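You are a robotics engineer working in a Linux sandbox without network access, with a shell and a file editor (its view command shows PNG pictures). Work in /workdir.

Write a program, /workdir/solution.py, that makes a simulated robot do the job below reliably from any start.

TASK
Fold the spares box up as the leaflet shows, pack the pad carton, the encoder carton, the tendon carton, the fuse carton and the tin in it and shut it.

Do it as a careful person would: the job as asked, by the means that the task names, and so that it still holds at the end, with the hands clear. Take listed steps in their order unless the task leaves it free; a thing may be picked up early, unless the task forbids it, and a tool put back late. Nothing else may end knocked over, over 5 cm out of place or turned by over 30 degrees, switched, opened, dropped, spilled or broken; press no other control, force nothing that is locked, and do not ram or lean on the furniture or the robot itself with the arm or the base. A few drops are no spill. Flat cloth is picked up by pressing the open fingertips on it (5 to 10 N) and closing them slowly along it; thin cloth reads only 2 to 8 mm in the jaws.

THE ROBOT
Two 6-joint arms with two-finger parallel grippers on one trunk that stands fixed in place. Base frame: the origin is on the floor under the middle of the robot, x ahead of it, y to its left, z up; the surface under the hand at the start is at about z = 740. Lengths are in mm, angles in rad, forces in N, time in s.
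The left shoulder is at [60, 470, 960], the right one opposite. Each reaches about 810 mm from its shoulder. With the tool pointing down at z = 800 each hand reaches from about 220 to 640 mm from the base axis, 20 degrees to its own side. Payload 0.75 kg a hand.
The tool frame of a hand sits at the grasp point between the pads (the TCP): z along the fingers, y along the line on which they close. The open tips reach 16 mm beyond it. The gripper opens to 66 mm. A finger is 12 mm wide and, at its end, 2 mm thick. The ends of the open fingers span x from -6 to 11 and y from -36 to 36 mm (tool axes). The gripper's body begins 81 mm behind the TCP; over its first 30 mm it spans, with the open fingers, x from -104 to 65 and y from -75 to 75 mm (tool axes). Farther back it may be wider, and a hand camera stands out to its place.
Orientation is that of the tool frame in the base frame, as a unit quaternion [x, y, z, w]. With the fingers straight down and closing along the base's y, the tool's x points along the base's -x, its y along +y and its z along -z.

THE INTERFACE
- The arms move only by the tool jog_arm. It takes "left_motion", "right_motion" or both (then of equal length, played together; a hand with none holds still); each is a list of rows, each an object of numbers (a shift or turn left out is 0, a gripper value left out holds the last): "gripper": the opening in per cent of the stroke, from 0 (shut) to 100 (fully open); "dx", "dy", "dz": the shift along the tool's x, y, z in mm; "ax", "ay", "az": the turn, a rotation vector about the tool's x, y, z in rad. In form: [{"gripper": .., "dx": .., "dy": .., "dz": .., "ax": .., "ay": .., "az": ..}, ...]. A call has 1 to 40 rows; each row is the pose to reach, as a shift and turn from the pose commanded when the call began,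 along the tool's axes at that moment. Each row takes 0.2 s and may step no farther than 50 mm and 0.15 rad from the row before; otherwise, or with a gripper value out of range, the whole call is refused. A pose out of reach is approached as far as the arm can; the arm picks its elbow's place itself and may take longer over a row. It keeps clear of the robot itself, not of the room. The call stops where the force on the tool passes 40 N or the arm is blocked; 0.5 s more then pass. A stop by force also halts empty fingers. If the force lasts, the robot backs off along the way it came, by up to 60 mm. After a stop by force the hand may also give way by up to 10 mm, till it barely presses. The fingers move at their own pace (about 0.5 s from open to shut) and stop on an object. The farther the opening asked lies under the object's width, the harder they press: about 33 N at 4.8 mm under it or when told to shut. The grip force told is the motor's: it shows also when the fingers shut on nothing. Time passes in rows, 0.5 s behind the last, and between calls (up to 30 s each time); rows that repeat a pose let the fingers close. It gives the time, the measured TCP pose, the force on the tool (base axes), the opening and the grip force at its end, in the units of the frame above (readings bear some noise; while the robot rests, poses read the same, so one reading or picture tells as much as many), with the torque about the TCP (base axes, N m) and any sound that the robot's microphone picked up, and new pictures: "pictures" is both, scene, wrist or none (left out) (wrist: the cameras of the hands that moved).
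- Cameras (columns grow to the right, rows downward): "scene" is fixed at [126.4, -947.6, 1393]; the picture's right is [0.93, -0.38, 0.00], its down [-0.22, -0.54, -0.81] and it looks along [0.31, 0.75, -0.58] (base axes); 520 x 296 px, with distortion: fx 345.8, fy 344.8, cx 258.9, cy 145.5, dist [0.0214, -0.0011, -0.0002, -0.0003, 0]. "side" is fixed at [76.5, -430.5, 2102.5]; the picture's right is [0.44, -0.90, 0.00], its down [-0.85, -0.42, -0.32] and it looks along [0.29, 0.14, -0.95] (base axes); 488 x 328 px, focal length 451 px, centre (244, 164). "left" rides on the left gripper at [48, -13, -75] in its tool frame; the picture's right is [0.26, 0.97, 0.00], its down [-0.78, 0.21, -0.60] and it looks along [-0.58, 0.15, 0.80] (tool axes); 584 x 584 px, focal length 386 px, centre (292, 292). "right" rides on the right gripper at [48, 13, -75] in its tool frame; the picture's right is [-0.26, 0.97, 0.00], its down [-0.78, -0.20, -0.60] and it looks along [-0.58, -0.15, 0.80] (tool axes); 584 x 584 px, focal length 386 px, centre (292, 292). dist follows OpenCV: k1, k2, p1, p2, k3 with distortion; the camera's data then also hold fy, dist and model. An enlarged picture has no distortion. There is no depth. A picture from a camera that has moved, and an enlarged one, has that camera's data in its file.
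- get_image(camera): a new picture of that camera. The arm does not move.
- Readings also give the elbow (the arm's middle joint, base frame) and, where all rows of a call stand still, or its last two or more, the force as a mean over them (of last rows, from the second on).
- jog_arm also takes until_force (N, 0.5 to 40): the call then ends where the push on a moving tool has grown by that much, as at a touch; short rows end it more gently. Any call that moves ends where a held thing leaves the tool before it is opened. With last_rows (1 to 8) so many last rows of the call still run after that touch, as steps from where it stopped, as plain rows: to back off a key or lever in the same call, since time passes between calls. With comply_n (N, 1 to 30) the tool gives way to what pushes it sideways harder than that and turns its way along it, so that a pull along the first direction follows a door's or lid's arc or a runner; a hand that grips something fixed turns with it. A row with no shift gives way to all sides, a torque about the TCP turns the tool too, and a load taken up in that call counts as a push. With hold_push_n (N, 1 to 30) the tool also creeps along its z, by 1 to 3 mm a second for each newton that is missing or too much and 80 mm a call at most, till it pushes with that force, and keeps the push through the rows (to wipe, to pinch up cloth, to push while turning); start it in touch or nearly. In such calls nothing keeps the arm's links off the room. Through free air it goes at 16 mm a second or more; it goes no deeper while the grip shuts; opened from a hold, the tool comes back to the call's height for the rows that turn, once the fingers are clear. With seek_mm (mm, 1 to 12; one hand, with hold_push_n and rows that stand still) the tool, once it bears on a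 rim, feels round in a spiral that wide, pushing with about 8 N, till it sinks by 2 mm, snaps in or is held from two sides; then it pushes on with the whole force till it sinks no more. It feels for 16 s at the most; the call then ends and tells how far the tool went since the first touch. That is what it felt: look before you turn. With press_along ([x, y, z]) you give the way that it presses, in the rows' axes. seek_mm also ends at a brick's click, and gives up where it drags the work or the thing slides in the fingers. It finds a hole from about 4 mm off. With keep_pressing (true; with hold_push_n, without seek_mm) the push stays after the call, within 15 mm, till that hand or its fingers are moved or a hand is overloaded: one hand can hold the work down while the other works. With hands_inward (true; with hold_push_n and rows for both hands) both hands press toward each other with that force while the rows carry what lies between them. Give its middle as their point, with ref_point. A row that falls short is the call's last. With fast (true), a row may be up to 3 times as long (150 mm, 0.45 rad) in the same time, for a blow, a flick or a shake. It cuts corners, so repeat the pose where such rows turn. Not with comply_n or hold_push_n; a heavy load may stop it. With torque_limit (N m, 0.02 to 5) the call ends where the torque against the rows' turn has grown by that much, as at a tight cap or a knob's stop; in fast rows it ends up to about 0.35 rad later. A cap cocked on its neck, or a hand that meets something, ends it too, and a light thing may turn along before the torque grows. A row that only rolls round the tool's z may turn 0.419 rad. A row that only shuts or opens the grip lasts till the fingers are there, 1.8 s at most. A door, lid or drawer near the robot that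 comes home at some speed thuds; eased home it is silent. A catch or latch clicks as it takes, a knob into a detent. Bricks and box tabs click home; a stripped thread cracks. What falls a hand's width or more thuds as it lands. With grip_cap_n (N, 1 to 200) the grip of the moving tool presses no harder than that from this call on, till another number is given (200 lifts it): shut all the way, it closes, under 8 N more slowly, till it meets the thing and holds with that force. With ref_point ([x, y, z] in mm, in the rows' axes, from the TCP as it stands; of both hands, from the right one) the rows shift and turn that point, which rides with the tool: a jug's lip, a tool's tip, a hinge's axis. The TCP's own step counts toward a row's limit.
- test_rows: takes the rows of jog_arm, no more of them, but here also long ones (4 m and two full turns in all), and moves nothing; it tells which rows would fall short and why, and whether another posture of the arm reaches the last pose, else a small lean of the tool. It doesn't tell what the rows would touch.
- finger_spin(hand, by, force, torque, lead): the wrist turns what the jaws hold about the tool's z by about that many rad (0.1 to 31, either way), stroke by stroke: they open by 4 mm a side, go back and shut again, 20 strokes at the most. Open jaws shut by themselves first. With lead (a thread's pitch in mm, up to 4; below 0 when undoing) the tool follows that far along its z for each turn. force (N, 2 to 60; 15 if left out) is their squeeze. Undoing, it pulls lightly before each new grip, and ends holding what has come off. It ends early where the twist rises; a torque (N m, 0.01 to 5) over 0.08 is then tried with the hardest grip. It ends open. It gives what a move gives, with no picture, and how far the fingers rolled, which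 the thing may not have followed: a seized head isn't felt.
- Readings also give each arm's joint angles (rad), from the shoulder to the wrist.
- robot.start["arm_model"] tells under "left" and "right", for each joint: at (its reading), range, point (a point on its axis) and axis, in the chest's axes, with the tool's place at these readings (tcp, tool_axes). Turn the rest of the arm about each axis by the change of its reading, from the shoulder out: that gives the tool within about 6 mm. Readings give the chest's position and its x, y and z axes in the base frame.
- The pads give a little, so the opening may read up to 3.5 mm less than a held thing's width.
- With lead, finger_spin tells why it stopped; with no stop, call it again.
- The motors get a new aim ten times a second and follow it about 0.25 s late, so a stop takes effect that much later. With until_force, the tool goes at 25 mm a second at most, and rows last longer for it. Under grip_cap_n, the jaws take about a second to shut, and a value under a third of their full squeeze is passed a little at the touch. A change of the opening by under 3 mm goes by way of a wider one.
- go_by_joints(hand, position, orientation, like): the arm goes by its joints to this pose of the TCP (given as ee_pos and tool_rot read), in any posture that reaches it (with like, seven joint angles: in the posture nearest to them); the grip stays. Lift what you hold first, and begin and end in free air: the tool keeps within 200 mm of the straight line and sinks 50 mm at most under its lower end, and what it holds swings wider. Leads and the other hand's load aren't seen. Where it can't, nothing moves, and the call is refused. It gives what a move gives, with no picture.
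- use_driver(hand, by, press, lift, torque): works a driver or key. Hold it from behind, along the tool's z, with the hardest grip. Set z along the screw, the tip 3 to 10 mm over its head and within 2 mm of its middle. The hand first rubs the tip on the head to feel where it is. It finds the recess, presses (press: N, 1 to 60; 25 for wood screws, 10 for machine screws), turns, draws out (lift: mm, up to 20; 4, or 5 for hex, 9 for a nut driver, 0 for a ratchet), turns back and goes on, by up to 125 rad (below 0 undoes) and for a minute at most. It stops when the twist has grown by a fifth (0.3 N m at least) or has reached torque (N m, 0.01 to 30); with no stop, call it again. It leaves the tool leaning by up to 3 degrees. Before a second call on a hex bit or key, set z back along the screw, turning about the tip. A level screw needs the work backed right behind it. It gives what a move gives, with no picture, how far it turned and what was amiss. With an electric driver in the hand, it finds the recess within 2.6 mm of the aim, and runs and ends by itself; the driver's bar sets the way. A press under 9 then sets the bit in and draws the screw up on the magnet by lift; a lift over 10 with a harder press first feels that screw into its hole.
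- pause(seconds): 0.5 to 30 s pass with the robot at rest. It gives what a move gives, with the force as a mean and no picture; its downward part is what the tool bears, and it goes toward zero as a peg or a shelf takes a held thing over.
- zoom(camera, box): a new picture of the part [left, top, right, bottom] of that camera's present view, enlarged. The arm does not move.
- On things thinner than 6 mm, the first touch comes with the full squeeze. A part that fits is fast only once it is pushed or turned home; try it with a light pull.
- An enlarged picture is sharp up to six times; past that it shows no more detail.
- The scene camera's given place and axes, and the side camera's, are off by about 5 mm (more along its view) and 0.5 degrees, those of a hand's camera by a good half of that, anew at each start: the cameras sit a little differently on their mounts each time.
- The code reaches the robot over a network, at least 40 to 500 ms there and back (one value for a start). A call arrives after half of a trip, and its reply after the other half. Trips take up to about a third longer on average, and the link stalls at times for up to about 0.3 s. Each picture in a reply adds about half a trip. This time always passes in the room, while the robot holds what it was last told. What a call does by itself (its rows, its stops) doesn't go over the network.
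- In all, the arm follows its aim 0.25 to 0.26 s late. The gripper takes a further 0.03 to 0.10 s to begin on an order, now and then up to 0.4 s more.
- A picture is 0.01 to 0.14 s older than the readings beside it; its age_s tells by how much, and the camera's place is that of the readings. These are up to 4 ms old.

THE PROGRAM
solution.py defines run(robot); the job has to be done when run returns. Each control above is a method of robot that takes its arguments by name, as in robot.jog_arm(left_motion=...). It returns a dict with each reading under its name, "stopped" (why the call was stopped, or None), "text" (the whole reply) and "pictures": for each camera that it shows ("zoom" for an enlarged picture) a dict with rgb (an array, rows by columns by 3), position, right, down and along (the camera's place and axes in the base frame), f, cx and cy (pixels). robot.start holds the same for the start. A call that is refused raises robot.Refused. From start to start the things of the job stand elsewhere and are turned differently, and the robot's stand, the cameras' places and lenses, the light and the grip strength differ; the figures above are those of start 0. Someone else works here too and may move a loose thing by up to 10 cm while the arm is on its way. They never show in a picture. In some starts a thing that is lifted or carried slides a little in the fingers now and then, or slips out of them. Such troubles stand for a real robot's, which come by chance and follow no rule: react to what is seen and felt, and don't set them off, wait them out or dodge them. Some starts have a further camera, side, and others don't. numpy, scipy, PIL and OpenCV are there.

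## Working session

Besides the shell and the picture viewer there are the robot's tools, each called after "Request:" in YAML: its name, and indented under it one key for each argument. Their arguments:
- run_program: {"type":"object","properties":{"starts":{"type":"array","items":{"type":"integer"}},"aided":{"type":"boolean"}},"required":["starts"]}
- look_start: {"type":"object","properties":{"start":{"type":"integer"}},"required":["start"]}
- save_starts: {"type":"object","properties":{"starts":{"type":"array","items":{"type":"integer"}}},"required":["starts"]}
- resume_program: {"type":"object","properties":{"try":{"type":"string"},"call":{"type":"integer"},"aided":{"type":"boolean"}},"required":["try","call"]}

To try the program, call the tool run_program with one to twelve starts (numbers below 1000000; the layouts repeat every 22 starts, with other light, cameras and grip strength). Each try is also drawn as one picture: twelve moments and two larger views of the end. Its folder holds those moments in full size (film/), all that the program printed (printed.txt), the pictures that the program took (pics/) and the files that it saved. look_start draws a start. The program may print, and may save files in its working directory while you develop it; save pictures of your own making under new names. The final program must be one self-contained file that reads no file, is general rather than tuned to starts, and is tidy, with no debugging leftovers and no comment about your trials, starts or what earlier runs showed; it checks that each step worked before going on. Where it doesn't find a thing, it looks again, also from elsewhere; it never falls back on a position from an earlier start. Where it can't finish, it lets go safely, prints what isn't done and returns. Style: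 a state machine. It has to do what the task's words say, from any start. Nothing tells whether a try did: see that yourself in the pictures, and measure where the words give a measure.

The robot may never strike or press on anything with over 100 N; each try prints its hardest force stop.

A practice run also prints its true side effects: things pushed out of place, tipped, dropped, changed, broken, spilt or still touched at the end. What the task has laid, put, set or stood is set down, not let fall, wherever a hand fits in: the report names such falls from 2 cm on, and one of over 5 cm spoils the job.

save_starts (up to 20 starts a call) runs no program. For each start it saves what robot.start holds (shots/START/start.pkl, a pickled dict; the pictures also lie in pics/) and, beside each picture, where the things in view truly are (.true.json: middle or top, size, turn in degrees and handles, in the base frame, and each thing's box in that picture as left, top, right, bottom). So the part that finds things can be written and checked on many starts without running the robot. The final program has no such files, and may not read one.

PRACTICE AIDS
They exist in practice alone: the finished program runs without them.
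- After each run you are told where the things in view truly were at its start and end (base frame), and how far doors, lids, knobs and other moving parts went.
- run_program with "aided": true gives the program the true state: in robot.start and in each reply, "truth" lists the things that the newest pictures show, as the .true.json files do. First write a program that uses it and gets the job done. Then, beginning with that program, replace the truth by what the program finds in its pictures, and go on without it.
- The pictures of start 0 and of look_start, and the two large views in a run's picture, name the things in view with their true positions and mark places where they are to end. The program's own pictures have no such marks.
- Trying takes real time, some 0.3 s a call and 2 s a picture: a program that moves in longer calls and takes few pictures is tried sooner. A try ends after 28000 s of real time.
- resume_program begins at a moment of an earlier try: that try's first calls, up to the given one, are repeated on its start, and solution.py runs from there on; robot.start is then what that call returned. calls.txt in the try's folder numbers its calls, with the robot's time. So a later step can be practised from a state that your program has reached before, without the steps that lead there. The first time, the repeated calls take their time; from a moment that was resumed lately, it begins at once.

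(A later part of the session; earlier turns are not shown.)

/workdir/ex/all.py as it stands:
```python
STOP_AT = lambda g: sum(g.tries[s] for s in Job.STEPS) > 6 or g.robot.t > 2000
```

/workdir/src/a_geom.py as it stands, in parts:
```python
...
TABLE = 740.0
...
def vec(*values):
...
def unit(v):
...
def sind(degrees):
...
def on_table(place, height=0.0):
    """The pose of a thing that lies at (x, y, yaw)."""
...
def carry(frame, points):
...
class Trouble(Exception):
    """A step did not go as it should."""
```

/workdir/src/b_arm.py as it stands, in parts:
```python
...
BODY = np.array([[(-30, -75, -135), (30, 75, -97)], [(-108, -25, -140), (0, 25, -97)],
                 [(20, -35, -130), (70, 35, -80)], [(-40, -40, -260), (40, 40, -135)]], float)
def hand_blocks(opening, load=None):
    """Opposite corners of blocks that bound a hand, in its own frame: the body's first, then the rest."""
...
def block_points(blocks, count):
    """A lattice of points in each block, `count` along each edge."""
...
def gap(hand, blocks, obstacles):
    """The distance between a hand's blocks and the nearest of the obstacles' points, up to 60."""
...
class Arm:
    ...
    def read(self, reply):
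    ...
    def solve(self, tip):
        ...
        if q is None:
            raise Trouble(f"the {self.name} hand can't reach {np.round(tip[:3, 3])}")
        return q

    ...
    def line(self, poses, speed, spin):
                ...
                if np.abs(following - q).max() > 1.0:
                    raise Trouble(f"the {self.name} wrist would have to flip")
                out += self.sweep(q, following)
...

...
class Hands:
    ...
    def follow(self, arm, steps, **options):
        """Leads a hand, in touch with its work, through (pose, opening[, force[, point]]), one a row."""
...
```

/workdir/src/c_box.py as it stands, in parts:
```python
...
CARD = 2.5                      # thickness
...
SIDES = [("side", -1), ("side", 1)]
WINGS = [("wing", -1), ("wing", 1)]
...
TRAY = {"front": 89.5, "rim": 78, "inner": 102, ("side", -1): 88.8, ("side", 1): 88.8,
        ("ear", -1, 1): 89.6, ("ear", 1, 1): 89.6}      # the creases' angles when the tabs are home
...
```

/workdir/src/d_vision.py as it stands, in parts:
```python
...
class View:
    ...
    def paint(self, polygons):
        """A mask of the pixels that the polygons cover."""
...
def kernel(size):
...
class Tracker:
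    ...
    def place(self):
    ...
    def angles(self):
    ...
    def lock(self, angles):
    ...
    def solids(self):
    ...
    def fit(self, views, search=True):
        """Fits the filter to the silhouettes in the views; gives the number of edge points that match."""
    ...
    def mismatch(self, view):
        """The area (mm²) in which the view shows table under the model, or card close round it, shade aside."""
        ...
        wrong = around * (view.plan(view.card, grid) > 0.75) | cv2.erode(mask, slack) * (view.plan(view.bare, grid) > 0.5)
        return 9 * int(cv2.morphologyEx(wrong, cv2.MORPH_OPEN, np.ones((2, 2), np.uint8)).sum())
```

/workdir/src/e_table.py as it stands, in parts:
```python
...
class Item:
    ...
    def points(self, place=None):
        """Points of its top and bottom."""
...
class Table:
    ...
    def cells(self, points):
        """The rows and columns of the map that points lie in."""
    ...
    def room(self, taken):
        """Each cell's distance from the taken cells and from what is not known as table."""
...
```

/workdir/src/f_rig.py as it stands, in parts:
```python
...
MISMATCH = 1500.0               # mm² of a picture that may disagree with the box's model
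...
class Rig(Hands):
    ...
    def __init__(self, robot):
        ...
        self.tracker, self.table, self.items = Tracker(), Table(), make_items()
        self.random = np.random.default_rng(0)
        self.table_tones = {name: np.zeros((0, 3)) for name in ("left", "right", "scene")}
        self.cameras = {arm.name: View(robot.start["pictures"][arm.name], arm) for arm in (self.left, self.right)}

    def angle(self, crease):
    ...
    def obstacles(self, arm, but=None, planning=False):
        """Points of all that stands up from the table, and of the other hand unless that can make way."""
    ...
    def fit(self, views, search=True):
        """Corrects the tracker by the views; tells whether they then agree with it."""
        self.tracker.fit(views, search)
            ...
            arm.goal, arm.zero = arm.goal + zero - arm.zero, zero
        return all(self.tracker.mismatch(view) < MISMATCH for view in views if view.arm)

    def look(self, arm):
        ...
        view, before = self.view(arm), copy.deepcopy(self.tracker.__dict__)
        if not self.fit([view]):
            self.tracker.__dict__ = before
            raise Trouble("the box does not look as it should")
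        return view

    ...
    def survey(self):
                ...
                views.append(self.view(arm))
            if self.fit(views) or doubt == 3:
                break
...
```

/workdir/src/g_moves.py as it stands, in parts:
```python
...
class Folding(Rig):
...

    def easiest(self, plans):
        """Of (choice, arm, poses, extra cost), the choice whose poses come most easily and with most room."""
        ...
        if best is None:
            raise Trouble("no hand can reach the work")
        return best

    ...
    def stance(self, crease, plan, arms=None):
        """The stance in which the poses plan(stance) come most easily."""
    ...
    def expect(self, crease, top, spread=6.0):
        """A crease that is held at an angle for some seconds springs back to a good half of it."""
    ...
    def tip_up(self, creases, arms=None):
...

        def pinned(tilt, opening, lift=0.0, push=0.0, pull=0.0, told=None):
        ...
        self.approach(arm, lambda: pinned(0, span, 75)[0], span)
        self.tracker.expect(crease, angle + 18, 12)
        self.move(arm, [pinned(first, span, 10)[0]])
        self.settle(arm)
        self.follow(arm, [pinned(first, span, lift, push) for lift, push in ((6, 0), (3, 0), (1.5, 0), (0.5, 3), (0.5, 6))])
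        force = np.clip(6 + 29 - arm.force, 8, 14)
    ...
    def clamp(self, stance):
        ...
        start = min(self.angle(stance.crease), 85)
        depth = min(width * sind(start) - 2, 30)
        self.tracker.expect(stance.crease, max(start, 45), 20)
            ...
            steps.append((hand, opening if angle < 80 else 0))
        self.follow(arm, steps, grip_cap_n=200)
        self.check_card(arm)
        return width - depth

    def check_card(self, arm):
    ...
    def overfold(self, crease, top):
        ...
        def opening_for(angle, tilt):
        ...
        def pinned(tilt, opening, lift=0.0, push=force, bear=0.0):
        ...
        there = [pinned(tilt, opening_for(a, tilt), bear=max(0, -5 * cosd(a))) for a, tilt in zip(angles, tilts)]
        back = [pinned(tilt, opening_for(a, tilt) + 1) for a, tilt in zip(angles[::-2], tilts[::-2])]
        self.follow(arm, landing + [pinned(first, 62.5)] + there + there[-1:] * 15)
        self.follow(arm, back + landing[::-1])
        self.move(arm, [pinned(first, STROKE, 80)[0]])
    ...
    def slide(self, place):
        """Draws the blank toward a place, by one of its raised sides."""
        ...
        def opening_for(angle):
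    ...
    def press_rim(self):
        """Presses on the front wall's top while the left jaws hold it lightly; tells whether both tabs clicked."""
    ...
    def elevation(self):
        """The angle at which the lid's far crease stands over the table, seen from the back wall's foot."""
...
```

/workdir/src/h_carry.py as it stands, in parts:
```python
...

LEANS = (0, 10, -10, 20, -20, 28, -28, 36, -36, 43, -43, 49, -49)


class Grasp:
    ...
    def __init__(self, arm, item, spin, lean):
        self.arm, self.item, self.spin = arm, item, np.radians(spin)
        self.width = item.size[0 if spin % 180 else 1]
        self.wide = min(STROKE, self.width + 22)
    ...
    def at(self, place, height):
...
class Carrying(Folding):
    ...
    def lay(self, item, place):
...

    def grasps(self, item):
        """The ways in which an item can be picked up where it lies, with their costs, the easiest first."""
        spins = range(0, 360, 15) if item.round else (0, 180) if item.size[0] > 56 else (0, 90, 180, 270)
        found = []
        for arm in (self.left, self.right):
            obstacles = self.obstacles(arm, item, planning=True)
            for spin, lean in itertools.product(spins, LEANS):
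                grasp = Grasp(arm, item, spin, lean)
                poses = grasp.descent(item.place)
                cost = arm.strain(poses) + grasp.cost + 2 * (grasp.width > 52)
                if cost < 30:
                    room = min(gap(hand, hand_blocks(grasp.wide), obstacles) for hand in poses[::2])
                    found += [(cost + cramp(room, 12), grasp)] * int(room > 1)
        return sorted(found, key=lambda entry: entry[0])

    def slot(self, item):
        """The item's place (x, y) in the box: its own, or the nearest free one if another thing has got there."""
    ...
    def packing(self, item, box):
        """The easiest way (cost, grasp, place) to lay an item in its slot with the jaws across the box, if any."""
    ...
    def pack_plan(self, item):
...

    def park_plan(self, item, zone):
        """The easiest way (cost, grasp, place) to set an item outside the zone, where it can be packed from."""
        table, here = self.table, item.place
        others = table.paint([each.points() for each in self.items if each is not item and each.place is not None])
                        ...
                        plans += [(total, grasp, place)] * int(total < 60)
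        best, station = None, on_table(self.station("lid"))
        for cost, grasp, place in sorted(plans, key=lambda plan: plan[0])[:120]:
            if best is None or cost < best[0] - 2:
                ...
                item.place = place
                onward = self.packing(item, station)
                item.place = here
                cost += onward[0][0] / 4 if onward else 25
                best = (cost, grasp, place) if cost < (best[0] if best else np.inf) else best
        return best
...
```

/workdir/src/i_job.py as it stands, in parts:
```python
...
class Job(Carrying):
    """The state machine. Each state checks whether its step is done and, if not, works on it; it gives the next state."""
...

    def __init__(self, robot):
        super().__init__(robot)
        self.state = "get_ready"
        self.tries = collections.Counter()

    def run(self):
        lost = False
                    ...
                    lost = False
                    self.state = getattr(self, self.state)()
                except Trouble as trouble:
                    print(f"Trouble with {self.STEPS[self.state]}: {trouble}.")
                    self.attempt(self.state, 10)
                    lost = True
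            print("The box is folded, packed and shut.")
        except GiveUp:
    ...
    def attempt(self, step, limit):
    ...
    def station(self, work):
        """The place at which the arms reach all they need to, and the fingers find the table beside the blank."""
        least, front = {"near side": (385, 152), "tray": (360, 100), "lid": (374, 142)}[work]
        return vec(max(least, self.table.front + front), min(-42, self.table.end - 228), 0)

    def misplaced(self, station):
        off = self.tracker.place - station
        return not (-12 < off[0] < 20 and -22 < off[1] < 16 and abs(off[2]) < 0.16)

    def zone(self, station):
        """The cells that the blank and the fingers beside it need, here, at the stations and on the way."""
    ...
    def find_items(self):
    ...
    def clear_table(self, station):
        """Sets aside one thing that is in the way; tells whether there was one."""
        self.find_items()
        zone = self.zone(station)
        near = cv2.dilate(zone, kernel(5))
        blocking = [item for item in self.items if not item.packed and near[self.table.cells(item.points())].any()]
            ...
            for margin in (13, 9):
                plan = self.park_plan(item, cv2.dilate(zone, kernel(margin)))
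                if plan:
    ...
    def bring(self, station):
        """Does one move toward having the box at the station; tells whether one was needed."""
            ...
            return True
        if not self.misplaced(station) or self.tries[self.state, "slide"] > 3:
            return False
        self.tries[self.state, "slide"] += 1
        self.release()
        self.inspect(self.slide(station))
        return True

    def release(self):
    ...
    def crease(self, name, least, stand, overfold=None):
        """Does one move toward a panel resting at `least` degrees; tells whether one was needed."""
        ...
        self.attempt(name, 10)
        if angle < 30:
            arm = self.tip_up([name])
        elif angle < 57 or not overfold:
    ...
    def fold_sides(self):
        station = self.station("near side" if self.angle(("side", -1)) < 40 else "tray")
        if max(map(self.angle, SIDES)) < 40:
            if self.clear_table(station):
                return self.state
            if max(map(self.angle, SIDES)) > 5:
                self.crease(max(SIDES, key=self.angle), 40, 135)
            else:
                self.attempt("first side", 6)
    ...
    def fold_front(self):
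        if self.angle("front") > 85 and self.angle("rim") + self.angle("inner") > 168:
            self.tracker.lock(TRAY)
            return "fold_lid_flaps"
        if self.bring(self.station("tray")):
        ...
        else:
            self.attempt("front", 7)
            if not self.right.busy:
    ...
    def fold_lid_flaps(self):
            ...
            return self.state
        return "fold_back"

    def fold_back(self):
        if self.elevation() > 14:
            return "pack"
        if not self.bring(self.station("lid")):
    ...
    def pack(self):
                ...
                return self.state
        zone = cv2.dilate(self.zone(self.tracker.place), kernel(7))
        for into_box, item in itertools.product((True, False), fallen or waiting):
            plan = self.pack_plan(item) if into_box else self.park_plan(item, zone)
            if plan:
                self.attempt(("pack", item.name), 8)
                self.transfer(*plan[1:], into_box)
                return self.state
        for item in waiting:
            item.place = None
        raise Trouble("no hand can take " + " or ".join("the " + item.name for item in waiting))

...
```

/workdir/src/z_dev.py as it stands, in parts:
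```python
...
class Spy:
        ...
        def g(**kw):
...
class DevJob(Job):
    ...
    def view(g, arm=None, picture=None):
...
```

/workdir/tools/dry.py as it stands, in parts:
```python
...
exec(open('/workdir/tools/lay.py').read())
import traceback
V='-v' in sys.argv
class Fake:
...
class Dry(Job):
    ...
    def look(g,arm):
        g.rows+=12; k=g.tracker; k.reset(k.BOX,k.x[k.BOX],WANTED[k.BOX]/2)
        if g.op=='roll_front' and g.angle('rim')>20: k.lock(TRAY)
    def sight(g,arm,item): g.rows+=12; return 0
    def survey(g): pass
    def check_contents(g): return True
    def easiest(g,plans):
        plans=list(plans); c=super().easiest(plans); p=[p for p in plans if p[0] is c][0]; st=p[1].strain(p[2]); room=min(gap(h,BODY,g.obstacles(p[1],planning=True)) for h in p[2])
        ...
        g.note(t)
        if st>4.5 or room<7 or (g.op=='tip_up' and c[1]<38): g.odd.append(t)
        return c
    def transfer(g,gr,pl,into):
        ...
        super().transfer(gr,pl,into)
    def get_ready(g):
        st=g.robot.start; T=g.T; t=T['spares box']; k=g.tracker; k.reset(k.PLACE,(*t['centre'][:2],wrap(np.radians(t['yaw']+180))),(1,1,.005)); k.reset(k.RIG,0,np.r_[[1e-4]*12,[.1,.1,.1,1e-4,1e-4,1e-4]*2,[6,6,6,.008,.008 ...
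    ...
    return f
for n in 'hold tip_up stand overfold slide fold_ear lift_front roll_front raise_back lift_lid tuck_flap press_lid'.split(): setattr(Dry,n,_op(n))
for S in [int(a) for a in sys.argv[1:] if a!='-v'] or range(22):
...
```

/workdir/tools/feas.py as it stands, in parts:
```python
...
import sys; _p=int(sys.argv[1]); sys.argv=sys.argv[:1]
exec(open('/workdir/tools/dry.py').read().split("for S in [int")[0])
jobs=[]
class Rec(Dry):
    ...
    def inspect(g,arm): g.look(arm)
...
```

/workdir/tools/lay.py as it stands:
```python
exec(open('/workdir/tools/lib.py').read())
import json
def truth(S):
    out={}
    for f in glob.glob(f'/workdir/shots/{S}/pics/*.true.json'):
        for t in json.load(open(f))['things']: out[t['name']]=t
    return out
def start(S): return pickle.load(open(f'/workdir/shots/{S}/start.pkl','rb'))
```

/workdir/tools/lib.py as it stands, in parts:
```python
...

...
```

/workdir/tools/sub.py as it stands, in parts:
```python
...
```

```bash
cd /workdir; cp -r src src_085; cat > /tmp/e.py <<'EOF'
exec(open('/workdir/tools/sub.py').read())
sub('a_geom',('''    """A step did not go as it should."""
''','''    """A step did not go as it should."""


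class OutOfReach(Trouble):
    """A step can't be done where its work lies."""
'''))
sub('b_arm',('''raise Trouble(f"the {self.name} hand can't reach''','''raise OutOfReach(f"the {self.name} hand can't reach'''),
 ('''raise Trouble(f"the {self.name} wrist would''','''raise OutOfReach(f"the {self.name} wrist would'''))
sub('d_vision',('''        return 9 * int(cv2.morphologyEx(wrong, cv2.MORPH_OPEN, np.ones((2, 2), np.uint8)).sum())''',
'''        facing = unit(view.eye - grid)[..., 2]
        return int(9 * (facing * cv2.morphologyEx(wrong, cv2.MORPH_OPEN, np.ones((2, 2), np.uint8))).sum())'''))
sub('f_rig',('''        self.random = np.random.default_rng(0)
''','''        self.random = np.random.default_rng(0)
        self.misfits = 0                # pictures that the model has not fitted, in the present step
'''),
('''tells whether they then agree with it."""''','''gives the area in which a hand's view then disagrees with it."""'''),
('''return all(self.tracker.mismatch(view) < MISMATCH for view in views if view.arm)''','''return max([0] + [self.tracker.mismatch(view) for view in views if view.arm])'''),
('''        if not self.fit([view]):
            self.tracker.__dict__ = before
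''','''        if self.fit([view]) > MISMATCH * max(1, self.misfits):
            self.tracker.__dict__ = before
            self.misfits += 1
'''),
('''if self.fit(views) or doubt == 3:''','''if self.fit(views) < MISMATCH or doubt == 3:'''))
sub('g_moves',('''raise Trouble("no hand can reach the work")''','''raise OutOfReach("no hand can reach the work")'''),
('''    def easiest(self, plans):''','''    def __init__(self, robot):
        super().__init__(robot)
        self.elusive = set(WINGS + ["flap"])        # panels to be tipped up once more before the jaws take them

    def easiest(self, plans):'''),
('''        self.tracker.expect(crease, angle + 18, 12)
''','''        self.tracker.expect(crease, angle + 18, 12)
        if angle > 25:
            self.elusive.discard(crease)
'''),
('''        self.follow(arm, steps, grip_cap_n=200)
        self.check_card(arm)
''','''        self.elusive.add(stance.crease)
        self.follow(arm, steps, grip_cap_n=200)
        self.check_card(arm)
        self.elusive.discard(stance.crease)
'''),
('''        back = [pinned(tilt, opening_for(a, tilt) + 1) for a, tilt in zip(angles[::-2], tilts[::-2])]
''','''        back = [pinned(tilt, opening_for(a, tilt) + 1, 0, np.interp(a, (start, top), (0, force)))
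                for a, tilt in zip(angles[::-2], tilts[::-2])]
'''),
('''back + landing[::-1])''','''back + landing[2::-1])'''))
sub('i_job',('''        self.tries = collections.Counter()
''','''        self.tries = collections.Counter()
        self.astray = False             # whether the box has to be moved for a hand to reach its work
'''),
('''                    self.state = getattr(self, self.state)()
''','''                    following = getattr(self, self.state)()
                    if following != self.state:
                        self.state, self.misfits, self.astray = following, 0, False
'''),
('''                    lost = True
''','''                    lost, self.astray = True, self.astray or isinstance(trouble, OutOfReach)
'''),
('''        least, front = {"near side": (385, 152), "tray": (360, 100), "lid": (374, 142)}[work]
        return vec(max(least, self.table.front + front), min(-42, self.table.end - 228), 0)
''','''        least, front, yaw = {"near side": (385, 152, 0), "tray": (359, 100, 0.05), "lid": (385, 142, -0.015)}[work]
        return vec(max(least, self.table.front + front), min(-42, self.table.end - 228), yaw)
'''),
('''(-12 < off[0] < 20 and -22 < off[1] < 16 and abs(off[2]) < 0.16)''','''(-12 < off[0] < 14 and -22 < off[1] < 16 and abs(off[2]) < 0.1)'''),
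('''        if not self.misplaced(station) or self.tries[self.state, "slide"] > 3:
            return False
        self.tries[self.state, "slide"] += 1
        self.release()
        self.inspect(self.slide(station))
''','''        if self.astray:
            station = station + self.random.uniform(-1, 1, 3) * (6, 8, 0.03)
        elif not self.misplaced(station) or self.tries[self.state, "slide"] > 5:
            return False
        self.tries[self.state, "slide"] += 1
        self.astray = False
        self.release()
        self.inspect(self.slide(station))
'''),
('''        if angle < 30:
            arm = self.tip_up''','''        if angle < (50 if name in self.elusive else 30):
            arm = self.tip_up'''),
('''        station = self.station("near side" if self.angle(("side", -1)) < 40 else "tray")
        if max(map(self.angle, SIDES)) < 40:
            if self.clear_table(station):
                return self.state
            if max(map(self.angle, SIDES)) > 5:
                self.crease(max(SIDES, key=self.angle), 40, 135)
''','''        station = self.station("near side" if self.angle(("side", -1)) < 57 else "tray")
        handle = max(SIDES, key=self.angle)
        least = 50 if handle in self.elusive else 40
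        if self.angle(handle) < least:
            if self.clear_table(station):
                return self.state
            if self.angle(handle) > 5:
                self.crease(handle, least, 135)
'''),
('''        if self.angle("front") > 85 and self.angle("rim") + self.angle("inner") > 168:
            self.tracker.lock(TRAY)
''','''        self.tries["upright"] += self.angle("front") > 85 and self.angle("rim") + self.angle("inner") > 168
        if "front" in self.tracker.locked or self.tries["upright"] > 3:
            self.tracker.lock(TRAY)
'''))
EOF
python3 /tmp/e.py; grep -n "near side" src/i_job.py; cat tools/rp.py | head -40
```

```text
81:        least, front, yaw = {"near side": (385, 152, 0), "tray": (359, 100, 0.05), "lid": (385, 142, -0.015)}[work]
161:        station = self.station("near side" if self.angle(("side", -1)) < 57 else "tray")
# replay helpers: R=Replay('069',14); R.look(364) -> (job, views, entry);  python3 tools/rp.py RUN START CALL... draws out/a.png
import sys,glob,json,pickle,types,os
os.environ['OMP_NUM_THREADS']=os.environ['OPENBLAS_NUM_THREADS']='1'
from PIL import Image
for _f in sorted(glob.glob('/workdir/src/[a-y]_*.py')): exec(compile(open(_f).read(),_f,'exec'))
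np.set_printoptions(suppress=True,linewidth=220,precision=1)
def short(c): return c if isinstance(c,str) else c[0][0]+''.join('+' if k>0 else '-' for k in c[1:])
class Replay:
    def __init__(s,run,start):
        s.dir=glob.glob(f'/workdir/runs/{run}*_start{start}')[0]; s.log=pickle.load(open(s.dir+'/log.pkl','rb'))
        calls=[int(l.split()[0]) for l in open(s.dir+'/calls.txt') if 'get_image' in l]
        pics=sorted(glob.glob(s.dir+'/pics/*.png'),key=lambda p:int(os.path.basename(p).split('_')[0]))
        s.first=[p for p in pics if os.path.basename(p).startswith('000_')]; pics=[p for p in pics if p not in s.first]
        s.pics=dict(zip(calls[::-1],pics[::-1])); s.snaps={int(os.path.basename(p).split('_')[1]):p for p in glob.glob(s.dir+'/snap_*.pkl')}
    def picture(s,n,cam='scene'):
        p=s.pics[n] if n else [q for q in s.first if cam in q][0]; d=json.load(open(p[:-3]+'json')); d['rgb']=np.array(Image.open(p).convert('RGB')); return d
    def job(s,n):
        st=pickle.load(open(s.snaps[max([k for k in s.snaps if k<=n and k>0] or [min(k for k in s.snaps if k>0)])],'rb'))
        r=types.SimpleNamespace(start=dict(st['start'],pictures={k:dict(p,rgb=np.zeros((584,584,3),np.uint8)) for k,p in st['start']['pictures'].items()}),Refused=RuntimeError)
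        g=Job(r); g.__dict__.update(st['own'])
        for k in ('left','right','tracker','table'): getattr(g,k).__dict__.update(st[k])
        for i,d in zip(g.items,st['items']): i.__dict__.update(d)
        return g
    def look(s,n):
        e=[e for e in s.log if e['n']==n][0]; g=s.job(n); g.tracker.x,g.tracker.cov=e['before'][0].copy(),e['before'][1].astype(float); vs=[]
        for cam,k,m in e['views']:
            arm=None if cam=='scene' else getattr(g,cam)
            if arm: arm.motors=m
            vs.append(g.view(arm,s.picture(k,cam)))
        return g,vs,e
def draw(g,v,size=584):
    im=v.picture['rgb'].copy(); g.tracker.aim(v); a=im.copy()
    a[v.card>.5]=a[v.card>.5]*.5+(120,0,0); a[v.bare]=a[v.bare]*.6+(0,70,0)
    for p in g.tracker.solids():
        if ((p-v.eye)@v.frame[:3,2]>15).all(): cv2.polylines(a,[np.rint((v.project(p)-.5)*8).astype(np.int32)],True,(0,255,255),1,cv2.LINE_AA,3)
    return cv2.resize(a,(size,int(size*a.shape[0]/a.shape[1])),interpolation=cv2.INTER_AREA)
def errs(g,e):
    A=g.tracker.angles; S=dict(zip(CREASES,np.degrees(g.tracker.spread[3:17])))
    return f"err {(g.tracker.place-e['box'])*(1,1,57.3) if e['box'] is not None else ''} "+' '.join(f"{short(c)}={A[c]:.0f}~{S[c]:.1f}({t:.0f})" for c,t in e['truth'].items() if abs(A[c]-t)>1.5)
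def sheet(ims,cols=3):
```

```bash
cd /workdir; cat > /tmp/e.py <<'EOF'
exec(open('/workdir/tools/sub.py').read())
sub('g_moves',('''depth = min(width * sind(start) - 2, 30)''','''depth = min(width * sind(start) - 2, 30 if start < 85 else 22)'''))
sub('i_job',('''self.attempt("front", 7)''','''self.attempt("front", 9)'''),
('''        self.find_items()
        fallen =''','''        if self.astray and self.bring(self.station("lid")):
            return self.state
        self.find_items()
        fallen ='''),
('''raise Trouble("no hand can take "''','''raise OutOfReach("no hand can take "'''),
('''            return "fold_back"
        else:
''','''            return "fold_back"
        elif self.astray and self.elevation() < 55:
            self.bring(self.station("lid"))
        else:
'''))
sub('/workdir/tools/dry.py',("        if g.op=='roll_front' and g.angle('rim')>20: k.lock(TRAY)\n",""),("    def survey(g): pass\n","    def survey(g): pass\n    def press_rim(g): super().press_rim(); return True\n"))
EOF
python3 /tmp/e.py; export OMP_NUM_THREADS=1 OPENBLAS_NUM_THREADS=1; time python3 tools/reg.py 085:76 085:84 085:77 085:72 2>&1 | tail -20; cat tools/dryall.sh
```

```text
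085:77 361 mis 0 err [-3.2 -6.  -0.5] 
085:77 368 mis 0 err [-2.8 -5.6 -0.4] 
085:77 370 mis 0 err [-2.7 -5.7 -0.4] e+-=88~1.0(85)
085:77 371 mis 0 err [-2.6 -5.8 -0.4] e+-=88~1.0(85)
085:77 372 mis 0 err [-2.5 -5.9 -0.5] e+-=88~1.0(85)
085:77 378 mis 0 err [-1.7 -6.4 -0.4] 
085:77 380 mis 0 err [-1.7 -6.3 -0.4] 
085:77 381 mis 0 err [-1.7 -6.3 -0.5] 
085:77 382 mis 0 err [-1.7 -6.3 -0.5] 
085:77 388 mis 0 err [-2.3 -6.  -0.3] e+-=91~0.5(85)
085:77 390 mis 0 err [-2.2 -5.9 -0.4] e+-=91~0.5(85)
085:77 391 mis 0 err [-2.2 -5.9 -0.4] e+-=91~0.5(85)
085:77 392 mis 0 err [-2.1 -5.9 -0.4] e+-=91~0.5(85)
085:77 398 mis 0 err [-2.4 -7.  -0.4] e--=83~5.7(85)
085:77 400 mis 0 err [-2.4 -6.9 -0.4] e--=83~5.7(85)
085:77 401 mis 0 err [-2.3 -6.9 -0.4] e--=83~5.7(85)
085:77 402 mis 0 err [-2.3 -6.9 -0.5] e--=83~5.7(85)
085:77 408 mis 0 err [-3.1 -5.6 -0.6] 
085:77 422 mis 0 err [-2.9 -5.3 -0.4] 
280 mean [3.33, 0.33, 1.11, 33.49] p90 [6.35, 0.62, 2.23, 29.5]
#!/bin/bash
cd /workdir; export OMP_NUM_THREADS=1 OPENBLAS_NUM_THREADS=1
(python3 tools/dry.py 0 1 2 3 4 5 6 7 8 9 10 > out/d1.txt &  python3 tools/dry.py 11 12 13 14 15 16 17 18 19 20 21 > out/d2.txt; wait); cat out/d1.txt out/d2.txt | cut -c1-260 | uniq | grep -v "^Not done" | sed 's/The box is folded, packed and shut./OK/' | paste -sd' ' | sed 's/== /\n/g'
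real	0m49.126s
user	1m22.315s
sys	0m0.877s
```

```bash
cd /workdir; export OMP_NUM_THREADS=1 OPENBLAS_NUM_THREADS=1; time tools/dryall.sh 2>&1 | cut -c1-260
```

```text
0 OK    t=1045 cpu=17 moves=10 tip_up r (('side', -1), -18, 0) 44 strain 11.8 room 60 ; tip_up r (('side', -1), 0, 0) 44 strain 7.8 room 60 ; stand r (('side', -1), 0, 0) 135 strain 8.4 room 53 ; roll_front l ('front', 20, 0) 20 strain 2.7 room 4 
1 OK    t=978 cpu=15 moves=7 roll_front l ('front', 20, 0) 20 strain 2.7 room 4 
2 OK    t=1011 cpu=20 moves=9 roll_front l ('front', 20, 0) 20 strain 2.7 room 4 
3 OK    t=1001 cpu=18 moves=8 roll_front l ('front', 20, 0) 20 strain 2.7 room 4 
4 OK    t=976 cpu=16 moves=7 tip_up r (('side', -1), -36, 0) 26 strain 4.2 room 60 ; tip_up r (('side', -1), -36, 0) 26 strain 4.3 room 60 ; roll_front l ('front', 20, 0) 20 strain 2.7 room 4 ; raise_back r ('flap', 0, 3)  strain 0.0 room -8 
5 OK    t=1030 cpu=22 moves=8 roll_front l ('front', 20, 0) 20 strain 2.7 room 4 
6 OK    t=1046 cpu=17 moves=9 roll_front l ('front', 20, 0) 20 strain 2.7 room 4 
7 OK    t=994 cpu=21 moves=8 roll_front l ('front', 20, 0) 20 strain 2.7 room 4 ; raise_back r ('flap', 0, 3)  strain 0.1 room -8 
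8 OK    t=1043 cpu=17 moves=9 roll_front l ('front', 20, 0) 20 strain 2.7 room 4 
9 OK    t=998 cpu=16 moves=8 roll_front l ('front', 20, 0) 20 strain 2.7 room 4 
10 OK    t=1050 cpu=14 moves=10 roll_front l ('front', 20, 0) 20 strain 2.7 room 4 
11 OK    t=1000 cpu=22 moves=8 roll_front l ('front', 20, 0) 20 strain 2.7 room 4 
12 OK    t=1021 cpu=19 moves=8 roll_front l ('front', 20, 0) 20 strain 2.7 room 4 
13 OK    t=1041 cpu=17 moves=9 roll_front l ('front', 20, 0) 20 strain 2.7 room 4 
14 OK    t=1017 cpu=18 moves=8 roll_front l ('front', 20, 0) 20 strain 2.7 room 4 
15 OK    t=1031 cpu=19 moves=10 roll_front l ('front', 20, 0) 20 strain 2.7 room 4 
16 OK    t=961 cpu=18 moves=6 roll_front l ('front', 20, 0) 20 strain 2.7 room 4 
17 OK    t=966 cpu=15 moves=6 roll_front l ('front', 20, 0) 20 strain 2.7 room 4 ; raise_back r ('flap', 0, 3)  strain 0.0 room 4 
18 Not done: the packing; shutting the lid.    t=1020 cpu=22 moves=14 roll_front l ('front', 20, 0) 20 strain 2.7 room 4 
19 OK    t=998 cpu=18 moves=8 roll_front l ('front', 20, 0) 20 strain 2.7 room 4 ; raise_back r ('flap', 0, 3)  strain 0.1 room 4 
20 OK    t=1040 cpu=21 moves=10 roll_front l ('front', 20, 0) 20 strain 2.7 room 4 
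21 OK    t=969 cpu=17 moves=6 roll_front l ('front', 20, 0) 20 strain 2.7 room 4
real	3m26.220s
user	6m35.562s
sys	0m0.319s
```

```bash
cd /workdir; export OMP_NUM_THREADS=1 OPENBLAS_NUM_THREADS=1; python3 tools/dry.py -v 18 | grep -vE "tip_up|fold_ear|overfold|hold|stand" | cut -c1-140; python3 tools/reg.py 085:76 085:84 | awk '$4>600' | cut -c1-100; cat tools/lay.py
```

```text
== 18    fus l lean 0 [299. 157.]->[285. 220.] cost 0
   pad r lean 43 [453.  40.]->[ 570. -410.] cost 0
   ten l lean 43 [578.  31.]->[630.  40.] cost 5
   slide r (('side', -1), 0, 0) 1 strain 0.0 room 51
   lift_front l ('inner', 0, 0)  strain 0.1 room 21
   roll_front l ('front', 20, 0) 20 strain 2.7 room 4
   roll_front r  21 strain 0.1 room 15
   slide r (('side', -1), 0, 0) 1 strain 0.0 room 50
   raise_back l ('front', 0, 0)  strain 1.0 room 59
   raise_back r ('flap', 0, 3)  strain 0.0 room 59
   pad r lean 0 [ 570. -410.]->[363. -82.] cost 0
   fus l lean 10 [285. 220.]->[426.   1.] cost 2
   tin l lean 43 [660. 116.]->[425. -41.] cost 3
   enc l lean 20 [539. 115.]->[300. 220.] cost 0
   enc l lean 0 [300. 220.]->[300. 220.] cost 0
   enc l lean 0 [300. 220.]->[300. 220.] cost 0
   enc l lean 0 [300. 220.]->[300. 220.] cost 0
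   enc l lean 0 [300. 220.]->[300. 220.] cost 0
   enc l lean 0 [300. 220.]->[300. 220.] cost 0
   enc l lean 0 [300. 220.]->[300. 220.] cost 0
   enc l lean 0 [300. 220.]->[300. 220.] cost 0
Not done: the packing; shutting the lid.
   t=1020 cpu=27 moves=14 roll_front l ('front', 20, 0) 20 strain 2.7 room 4
exec(open('/workdir/tools/lib.py').read())
import json
def truth(S):
    out={}
    for f in glob.glob(f'/workdir/shots/{S}/pics/*.true.json'):
        for t in json.load(open(f))['things']: out[t['name']]=t
    return out
def start(S): return pickle.load(open(f'/workdir/shots/{S}/start.pkl','rb'))
```

```bash
cd /workdir; export OMP_NUM_THREADS=1 OPENBLAS_NUM_THREADS=1; cat > /tmp/d.py <<'EOF'
import sys; sys.argv=['x','18']
exec(open('/workdir/tools/dry.py').read())
it=g.items[1]; print(it.place, g.tracker.place, g.slot(it), g.elevation(), g.tracker.angles)
for c,gr in g.grasps(it)[:10]: print('grasp',c,gr.arm.name,np.degrees(gr.spin),gr.cost*15)
for c,gr,pl in g.packing(it,g.tracker.box):
    ob=g.obstacles(gr.arm,it,planning=True)
    print(round(c,1),gr.arm.name,np.degrees(gr.spin),gr.cost*15,pl,[round(gap(gr.at(pl,h),hand_blocks(gr.width+6),ob),1) for h in (CARD,30)])
it=g.items[2]; print(it.place); print([(c,gr.arm.name,gr.cost*15) for c,gr in g.grasps(it)[:10]]); print([(c,gr.arm.name,gr.cost*15) for c,gr,pl in g.packing(it,g.tracker.box)], g.pack_plan(it))
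EOF
python3 /tmp/d.py | cut -c1-300
```

```text
== 18 Not done: the packing; shutting the lid.
   t=1020 cpu=29 moves=14 roll_front l ('front', 20, 0) 20 strain 2.7 room 4
[300.   220.    -3.63] [397.   -42.    -0.01] [ 28. -50.] 23.526599688621772 {'front': np.float64(89.5), 'rim': np.float64(78.0), 'inner': np.float64(102.0), 'back': np.float64(22.0), 'lid': np.float64(2.0), 'flap': np.float64(59.99999999999999), ('side', 1): np.float64(88.8), ('ear', 1, 1): np.floa
grasp 4.985958383325281e-06 left 180.0 0.0
grasp 0.019399872317956028 left 90.0 0.0
grasp 0.22941478417986783 left 270.0 0.0
grasp 0.6666679821697394 left 180.0 10.0
grasp 0.6724459976013087 left 90.0 10.0
grasp 0.753531323280689 left 270.0 10.0
grasp 0.7618640384305281 left 90.0 10.0
grasp 1.2181622752106276 left 270.0 10.0
grasp 1.333333853703933 left 180.0 20.0
grasp 1.3352365746352273 left 90.0 20.0
4.0 left 180.0 49.0 [424.25 -92.41  -1.59] [np.float64(-21.4), np.float64(-19.5)]
4.2 left 180.0 43.0 [424.25 -92.41  -1.59] [np.float64(-20.4), np.float64(-10.3)]
5.0 left 180.0 36.0 [424.25 -92.41  -1.59] [np.float64(-19.6), np.float64(1.8)]
6.7 left 180.0 28.0 [424.25 -92.41  -1.59] [np.float64(-5.3), np.float64(10.5)]
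[630.    40.    -2.36]
[(np.float64(7.681055284145057), 'left', 43.0), (np.float64(9.568231776794674), 'left', 43.0)]
[] None
```

```bash
cd /workdir; cat > /tmp/e.py <<'EOF'
exec(open('/workdir/tools/sub.py').read())
sub('h_carry',('''    def park_plan(self, item, zone):
        """The easiest way (cost, grasp, place) to set an item outside the zone, where it can be packed from."""
''','''    def park_plan(self, item, zone, onward):
        """The easiest way (cost, grasp, place) to set an item outside the zone, best where it has an onward plan."""
'''),
('''        best, station = None, on_table(self.station("lid"))
''','''        best = None
'''),
('''                onward = self.packing(item, station)
                item.place = here
                cost += onward[0][0] / 4 if onward else 25
''','''                following = onward(item)
                item.place = here
                cost += following[0] / 4 if following else DEAD_END
'''),
('''LEANS = (0, 10, -10, 20, -20, 28, -28, 36, -36, 43, -43, 49, -49)
''','''LEANS = (0, 10, -10, 20, -20, 28, -28, 36, -36, 43, -43, 49, -49)
DEAD_END = 25                   # the cost of setting a thing where it can't be packed from
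'''))
sub('i_job',('''        zone = self.zone(station)
''','''        zone, box = self.zone(station), on_table(self.station("lid"))
'''),
('''self.park_plan(item, cv2.dilate(zone, kernel(margin)))''','''self.park_plan(item, cv2.dilate(zone, kernel(margin)), lambda it: (self.packing(it, box) + [None])[0])'''),
('''        zone = cv2.dilate(self.zone(self.tracker.place), kernel(7))
        for into_box, item in itertools.product((True, False), fallen or waiting):
            plan = self.pack_plan(item) if into_box else self.park_plan(item, zone)
            if plan:
                self.attempt(("pack", item.name), 8)
                self.transfer(*plan[1:], into_box)
                return self.state
''','''        zone = cv2.dilate(self.table.paint(self.tracker.solids()), kernel(11))
        for most, item in itertools.product((DEAD_END, np.inf), fallen or waiting):
            direct = self.pack_plan(item)
            plan = direct or self.park_plan(item, zone, self.pack_plan)
            if plan and (direct or plan[0] < most):
                self.attempt(("pack", item.name), 8)
                self.transfer(*plan[1:], bool(direct))
                return self.state
'''))
sub('/workdir/tools/dry.py',("    def get_ready(g):","""    def pack(g):
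        if JIG and not g.tries['jig']:
            g.tries['jig']=1; r=np.random.default_rng(JIG+S)
            for it in g.items:
                for _ in range(30):
                    a=r.uniform(0,7); p=it.place+vec(90*np.cos(a),90*np.sin(a),r.normal()*.5)*(r.random()<.5)
                    taken=g.table.paint(g.tracker.solids()+[o.points() for o in g.items if o is not it])
                    if g.table.room(taken)[g.table.cells(it.points(p))].min()>8 and p[0]<690: it.place=p; break
        return super().pack()
    def get_ready(g):"""),("V='-v' in sys.argv","V='-v' in sys.argv; JIG=int(os.environ.get('JIG',0))"),("import traceback","import traceback,os"),("st>4.5 or room<7","st>4.5 or room<(3 if g.op=='roll_front' else 7)"))
EOF
python3 /tmp/e.py; export OMP_NUM_THREADS=1 OPENBLAS_NUM_THREADS=1; python3 tools/dry.py -v 18 | grep -vE "tip_up|fold_ear|overfold|hold|stand" | cut -c1-140;  JIG=100 tools/dryall.sh 2>&1 | cut -c1-200
```

```text
== 18    fus l lean 0 [299. 157.]->[285. 220.] cost 0
   pad r lean 43 [453.  40.]->[ 570. -410.] cost 0
   ten l lean 43 [578.  31.]->[630.  40.] cost 5
   slide r (('side', -1), 0, 0) 1 strain 0.0 room 51
   lift_front l ('inner', 0, 0)  strain 0.1 room 21
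   roll_front l ('front', 20, 0) 20 strain 2.7 room 4
   roll_front r  21 strain 0.1 room 15
   slide r (('side', -1), 0, 0) 1 strain 0.0 room 50
   raise_back l ('front', 0, 0)  strain 1.0 room 59
   raise_back r ('flap', 0, 3)  strain 0.0 room 59
   pad r lean 0 [ 570. -410.]->[363. -82.] cost 0
   enc l lean 20 [539. 115.]->[465. 145.] cost 0
   enc l lean 36 [465. 145.]->[424. -92.] cost 3
   ten l lean 43 [630.  40.]->[465. 145.] cost 3
   ten l lean 0 [465. 145.]->[364.  -9.] cost 2
   fus l lean 10 [285. 220.]->[426.   1.] cost 2
   tin l lean 43 [660. 116.]->[425. -41.] cost 2
   lift_lid l ('front', 0, 0)  strain 0.0 room 60
   lift_lid r ('back', 0, 3)  strain 0.0 room 12
   tuck_flap l ('front', 0, 0)  strain 0.0 room 16
   press_lid l ('front', 0, 0)  strain 1.1 room 14
The box is folded, packed and shut.
   t=1049 cpu=26 moves=10 

0 OK    t=1044 cpu=17 moves=10 tip_up r (('side', -1), -18, 0) 44 strain 11.8 room 60 ; tip_up r (('side', -1), 0, 0) 44 strain 7.8 room 60 ; stand r (('side', -1), 0, 0) 135 strain 8.4 room 53 
1 OK    t=978 cpu=17 moves=7  
2 OK    t=1012 cpu=21 moves=9  
3 OK    t=982 cpu=18 moves=7  
4 OK    t=975 cpu=18 moves=7 tip_up r (('side', -1), -36, 0) 26 strain 4.2 room 60 ; tip_up r (('side', -1), -36, 0) 26 strain 4.3 room 60 ; raise_back r ('flap', 0, 3)  strain 0.0 room -8 
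5 OK    t=1032 cpu=18 moves=8  
6 OK    t=1069 cpu=20 moves=10  
7 OK    t=995 cpu=18 moves=8 raise_back r ('flap', 0, 3)  strain 0.1 room -8 
8 OK    t=1044 cpu=16 moves=9  
9 OK    t=980 cpu=18 moves=7  
10 OK    t=1069 cpu=18 moves=11  
11 OK    t=1000 cpu=18 moves=8  
12 OK    t=1021 cpu=18 moves=8  
13 OK    t=1055 cpu=23 moves=10  
14 OK    t=1018 cpu=19 moves=8  
15 Trouble with the packing: no hand can take the fuse carton. ^^^^^^^^^^^^^^   File "/workdir/src/i_job.py", line 120, in bring     if self.clear_table(station):        ~~~~~~~~~~~~~~~~^^^^^^^^^   Fi
16 OK    t=964 cpu=16 moves=6  
17 OK    t=979 cpu=16 moves=7 raise_back r ('flap', 0, 3)  strain 0.0 room 4 
18 Trouble with the packing: no hand can take the encoder carton or the tendon carton. ^^^^^^^^^^^^^^   File "/workdir/src/i_job.py", line 120, in bring     if self.clear_table(station):        ~~~~~~
19 OK    t=996 cpu=16 moves=8 raise_back r ('flap', 0, 3)  strain 0.1 room 4 
20 OK    t=1038 cpu=21 moves=10  
21 OK    t=969 cpu=15 moves=6 
```

```bash
cd /workdir; export OMP_NUM_THREADS=1 OPENBLAS_NUM_THREADS=1; cat > /tmp/d.py <<'EOF'
import sys; sys.argv=['x']+sys.argv[1:]
src=open('/workdir/tools/dry.py').read()
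src=src.replace("    def get_ready(g):","""    def park_plan(g,item,z,o):
        p=super().park_plan(item,z,o)
        if p is None and g.state=='pack': print('NOPLAN',item.name,item.place,len(g.grasps(item)),[(i.name[:3],np.round(i.place[:2]).tolist()) for i in g.items if not i.packed], g.table.foot[g.table.cells(item.place)[1]])
        return p
    def raise_back(g):
        print([(i.name[:3],np.round(i.place[:2]).tolist()) for i in g.items], g.tracker.place, g.table.clutter[:,1].max(initial=-999)); return Job.raise_back(g)
    def get_ready(g):""").replace(" raise_back lift_lid"," lift_lid")
exec(src)
EOF
(JIG=100 python3 /tmp/d.py 15 4 > /tmp/o1 & JIG=100 python3 /tmp/d.py 18 7 > /tmp/o2; wait); grep -hE "NOPLAN|\('pad" /tmp/o1 /tmp/o2 | cut -c1-250
```

```text
== 15 [('pad', [240.0, 205.0]), ('enc', [600.0, 205.0]), ('ten', [510.0, 205.0]), ('fus', [585.0, 115.0]), ('tin', [607.0, -98.0])] [385.   -42.    -0.01] -500.0
== 4 [('pad', [480.0, 295.0]), ('enc', [364.0, 302.0]), ('ten', [441.0, 218.0]), ('fus', [581.0, 275.0]), ('tin', [582.0, 161.0])] [387.   -42.    -0.01] -460.0
== 18 [('pad', [570.0, -410.0]), ('enc', [539.0, 115.0]), ('ten', [630.0, 40.0]), ('fus', [285.0, 220.0]), ('tin', [660.0, 116.0])] [397.   -42.    -0.01] -500.0
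== 7 [('pad', [465.0, 325.0]), ('enc', [613.0, 313.0]), ('ten', [595.0, 81.0]), ('fus', [371.0, 324.0]), ('tin', [450.0, 235.0])] [385.   -42.    -0.01] -460.0
```

```bash
cd /workdir; cut -c1-250 /tmp/o1 | head -30
```

```text
== 15 [('pad', [240.0, 205.0]), ('enc', [600.0, 205.0]), ('ten', [510.0, 205.0]), ('fus', [585.0, 115.0]), ('tin', [607.0, -98.0])] [385.   -42.    -0.01] -500.0
raceback (most recent call last):
  File "<string>", line 66, in <module>
  File "/workdir/src/i_job.py", line 30, in run
    following = getattr(self, self.state)()
  File "/workdir/src/i_job.py", line 225, in fold_back
    self.raise_back()
    ~~~~~~~~~~~~~~~^^
  File "<string>", line 49, in raise_back
  File "/workdir/src/g_moves.py", line 436, in raise_back
    wall = self.stance("front", lambda s: [s.pose(-3.4, 90), s.pose(-3.4, 33)], [left])
  File "/workdir/src/g_moves.py", line 81, in stance
    stance = self.easiest((each, each.arm, plan(each), cost) for each, cost in self.stances(crease, arms))
  File "<string>", line 29, in easiest
TypeError: 'Stance' object is not subscriptable

   t=811 cpu=14 moves=4 
== 4 [('pad', [480.0, 295.0]), ('enc', [364.0, 302.0]), ('ten', [441.0, 218.0]), ('fus', [581.0, 275.0]), ('tin', [582.0, 161.0])] [387.   -42.    -0.01] -460.0
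raceback (most recent call last):
  File "<string>", line 66, in <module>
  File "/workdir/src/i_job.py", line 30, in run
    following = getattr(self, self.state)()
  File "/workdir/src/i_job.py", line 225, in fold_back
    self.raise_back()
    ~~~~~~~~~~~~~~~^^
  File "<string>", line 49, in raise_back
  File "/workdir/src/g_moves.py", line 436, in raise_back
    wall = self.stance("front", lambda s: [s.pose(-3.4, 90), s.pose(-3.4, 33)], [left])
  File "/workdir/src/g_moves.py", line 81, in stance
    stance = self.easiest((each, each.arm, plan(each), cost) for each, cost in self.stances(crease, arms))
```

```bash
cd /workdir; export OMP_NUM_THREADS=1 OPENBLAS_NUM_THREADS=1; sed -i 's/print(\[(i.name\[:3\],np.round(i.place\[:2\]).tolist()) for i in g.items\], g.tracker.place, g.table.clutter\[:,1\].max(initial=-999));/g.op="raise_back";/' /tmp/d.py
(JIG=100 python3 /tmp/d.py 15 > /tmp/o1 & JIG=100 python3 /tmp/d.py 18 > /tmp/o2; wait); grep -hE "NOPLAN" /tmp/o1 /tmp/o2 | uniq | cut -c1-250; python3 - <<'EOF'
exec(open('/workdir/tools/lay.py').read())
P=np.array([t['centre'][:2] for S in range(22) for n,t in truth(S).items() if 'carton' in n or n=='tin'])
d=np.linalg.norm(P-(60,470),axis=1); e=np.linalg.norm(P-(60,-470),axis=1)
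print(P.min(0),P.max(0),np.sort(np.minimum(d,e))[-10:])
EOF
```

```text
== 15 NOPLAN fuse carton [598.45  26.01  -0.03] 0 [('fus', [598.0, 26.0]), ('tin', [607.0, -98.0])] 695.0
NOPLAN fuse carton [598.45  26.01  -0.03] 0 [('fus', [598.0, 26.0])] 695.0
== 18 NOPLAN encoder carton [538.65  25.    -2.43] 0 [('enc', [539.0, 25.0]), ('ten', [630.0, 40.0]), ('fus', [373.0, 200.0]), ('tin', [660.0, 116.0])] 900.0
NOPLAN tendon carton [630.    40.    -2.36] 0 [('enc', [539.0, 25.0]), ('ten', [630.0, 40.0]), ('fus', [373.0, 200.0]), ('tin', [660.0, 116.0])] 900.0
NOPLAN encoder carton [538.65  25.    -2.43] 0 [('enc', [539.0, 25.0]), ('ten', [630.0, 40.0]), ('tin', [660.0, 116.0])] 900.0
NOPLAN tendon carton [630.    40.    -2.36] 0 [('enc', [539.0, 25.0]), ('ten', [630.0, 40.0]), ('tin', [660.0, 116.0])] 900.0
NOPLAN encoder carton [538.65  25.    -2.43] 0 [('enc', [539.0, 25.0]), ('ten', [630.0, 40.0])] 900.0
NOPLAN tendon carton [630.    40.    -2.36] 0 [('enc', [539.0, 25.0]), ('ten', [630.0, 40.0])] 900.0
NOPLAN encoder carton [538.65  25.    -2.43] 0 [('enc', [539.0, 25.0]), ('ten', [630.0, 40.0])] 900.0
NOPLAN tendon carton [630.    40.    -2.36] 0 [('enc', [539.0, 25.0]), ('ten', [630.0, 40.0])] 900.0
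[ 273. -106.] [711. 324.] [671.84 674.   679.   681.17 684.34 689.93 696.65 698.1  701.26 704.82]
```

```bash
cd /workdir; cat > /tmp/e.py <<'EOF'
exec(open('/workdir/tools/sub.py').read())
sub('h_carry',('''item.size[0 if spin % 180 else 1]''','''item.size[0 if abs(sind(spin)) > 0.7 else 1]'''),
('''    def grasps(self, item):
        """The ways in which an item can be picked up where it lies, with their costs, the easiest first."""
        spins = range(0, 360, 15) if item.round else (0, 180) if item.size[0] > 56 else (0, 90, 180, 270)
        found = []
''','''    def grasps(self, item):
        """The ways to pick an item up where it lies, the easiest first: square to it or, failing that, askew."""
        if item.round:
            return self.grasps_at(item, range(0, 360, 15))
        for skews in ((0,), (-14, 14), (-22, 22)):
            found = self.grasps_at(item, np.add.outer(range(0, 360, 180 if item.size[0] > 56 else 90), skews).flat)
            if found:
                break
        return found

    def grasps_at(self, item, spins):
        """Those (cost, grasp) with these spins that are in reach and have room."""
        found, ways = [], list(itertools.product(spins, LEANS))
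'''),
('''            for spin, lean in itertools.product(spins, LEANS):
''','''            for spin, lean in ways:
'''),
('''                if cost < 30:
''','''                if cost < 30 and carry(poses[0], block_points(BODY, 2))[:, 2].min() > TABLE + 5:
'''))
EOF
python3 /tmp/e.py; export OMP_NUM_THREADS=1 OPENBLAS_NUM_THREADS=1; cat > /tmp/d.py <<'EOF'
import sys
src=open('/workdir/tools/dry.py').read()
src=src.replace("    def get_ready(g):","""    def park_plan(g,item,z,o):
        p=super().park_plan(item,z,o)
        if p is None and g.state=='pack' and not g.tries['np',item.name]: g.tries['np',item.name]=1; print('NOPLAN',item.name,np.round(item.place,1),len(g.grasps(item)),end=' ')
        return p
    def recover(g): raise GiveUp
    def get_ready(g):""")
exec(src)
EOF
(JIG=100 python3 /tmp/d.py 15 0 1 2 3 4 5 6 7 8 9 > /tmp/o1 & JIG=100 python3 /tmp/d.py 18 10 11 12 13 14 16 17 19 20 21 > /tmp/o2; wait); cat /tmp/o1 /tmp/o2 | grep "==" | grep -v "^== [0-9]* The box" | cut -c1-250
```

```text
== 8 NOPLAN pad carton [626.2 149.2   3.1] 0 The box is folded, packed and shut.
== 18 NOPLAN encoder carton [538.7  25.   -2.4] 0 Trouble with the packing: no hand can take the encoder carton.
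```

```bash
cd /workdir; echo "VERBOSE=('roll_front','stand','slide','overfold')" >> ex/all.py; sed -i 's/> 6 or g.robot.t > 2000/> 7 or g.robot.t > 2400/' ex/all.py; ./b ex/all.py
```

```text
2415 lines
```

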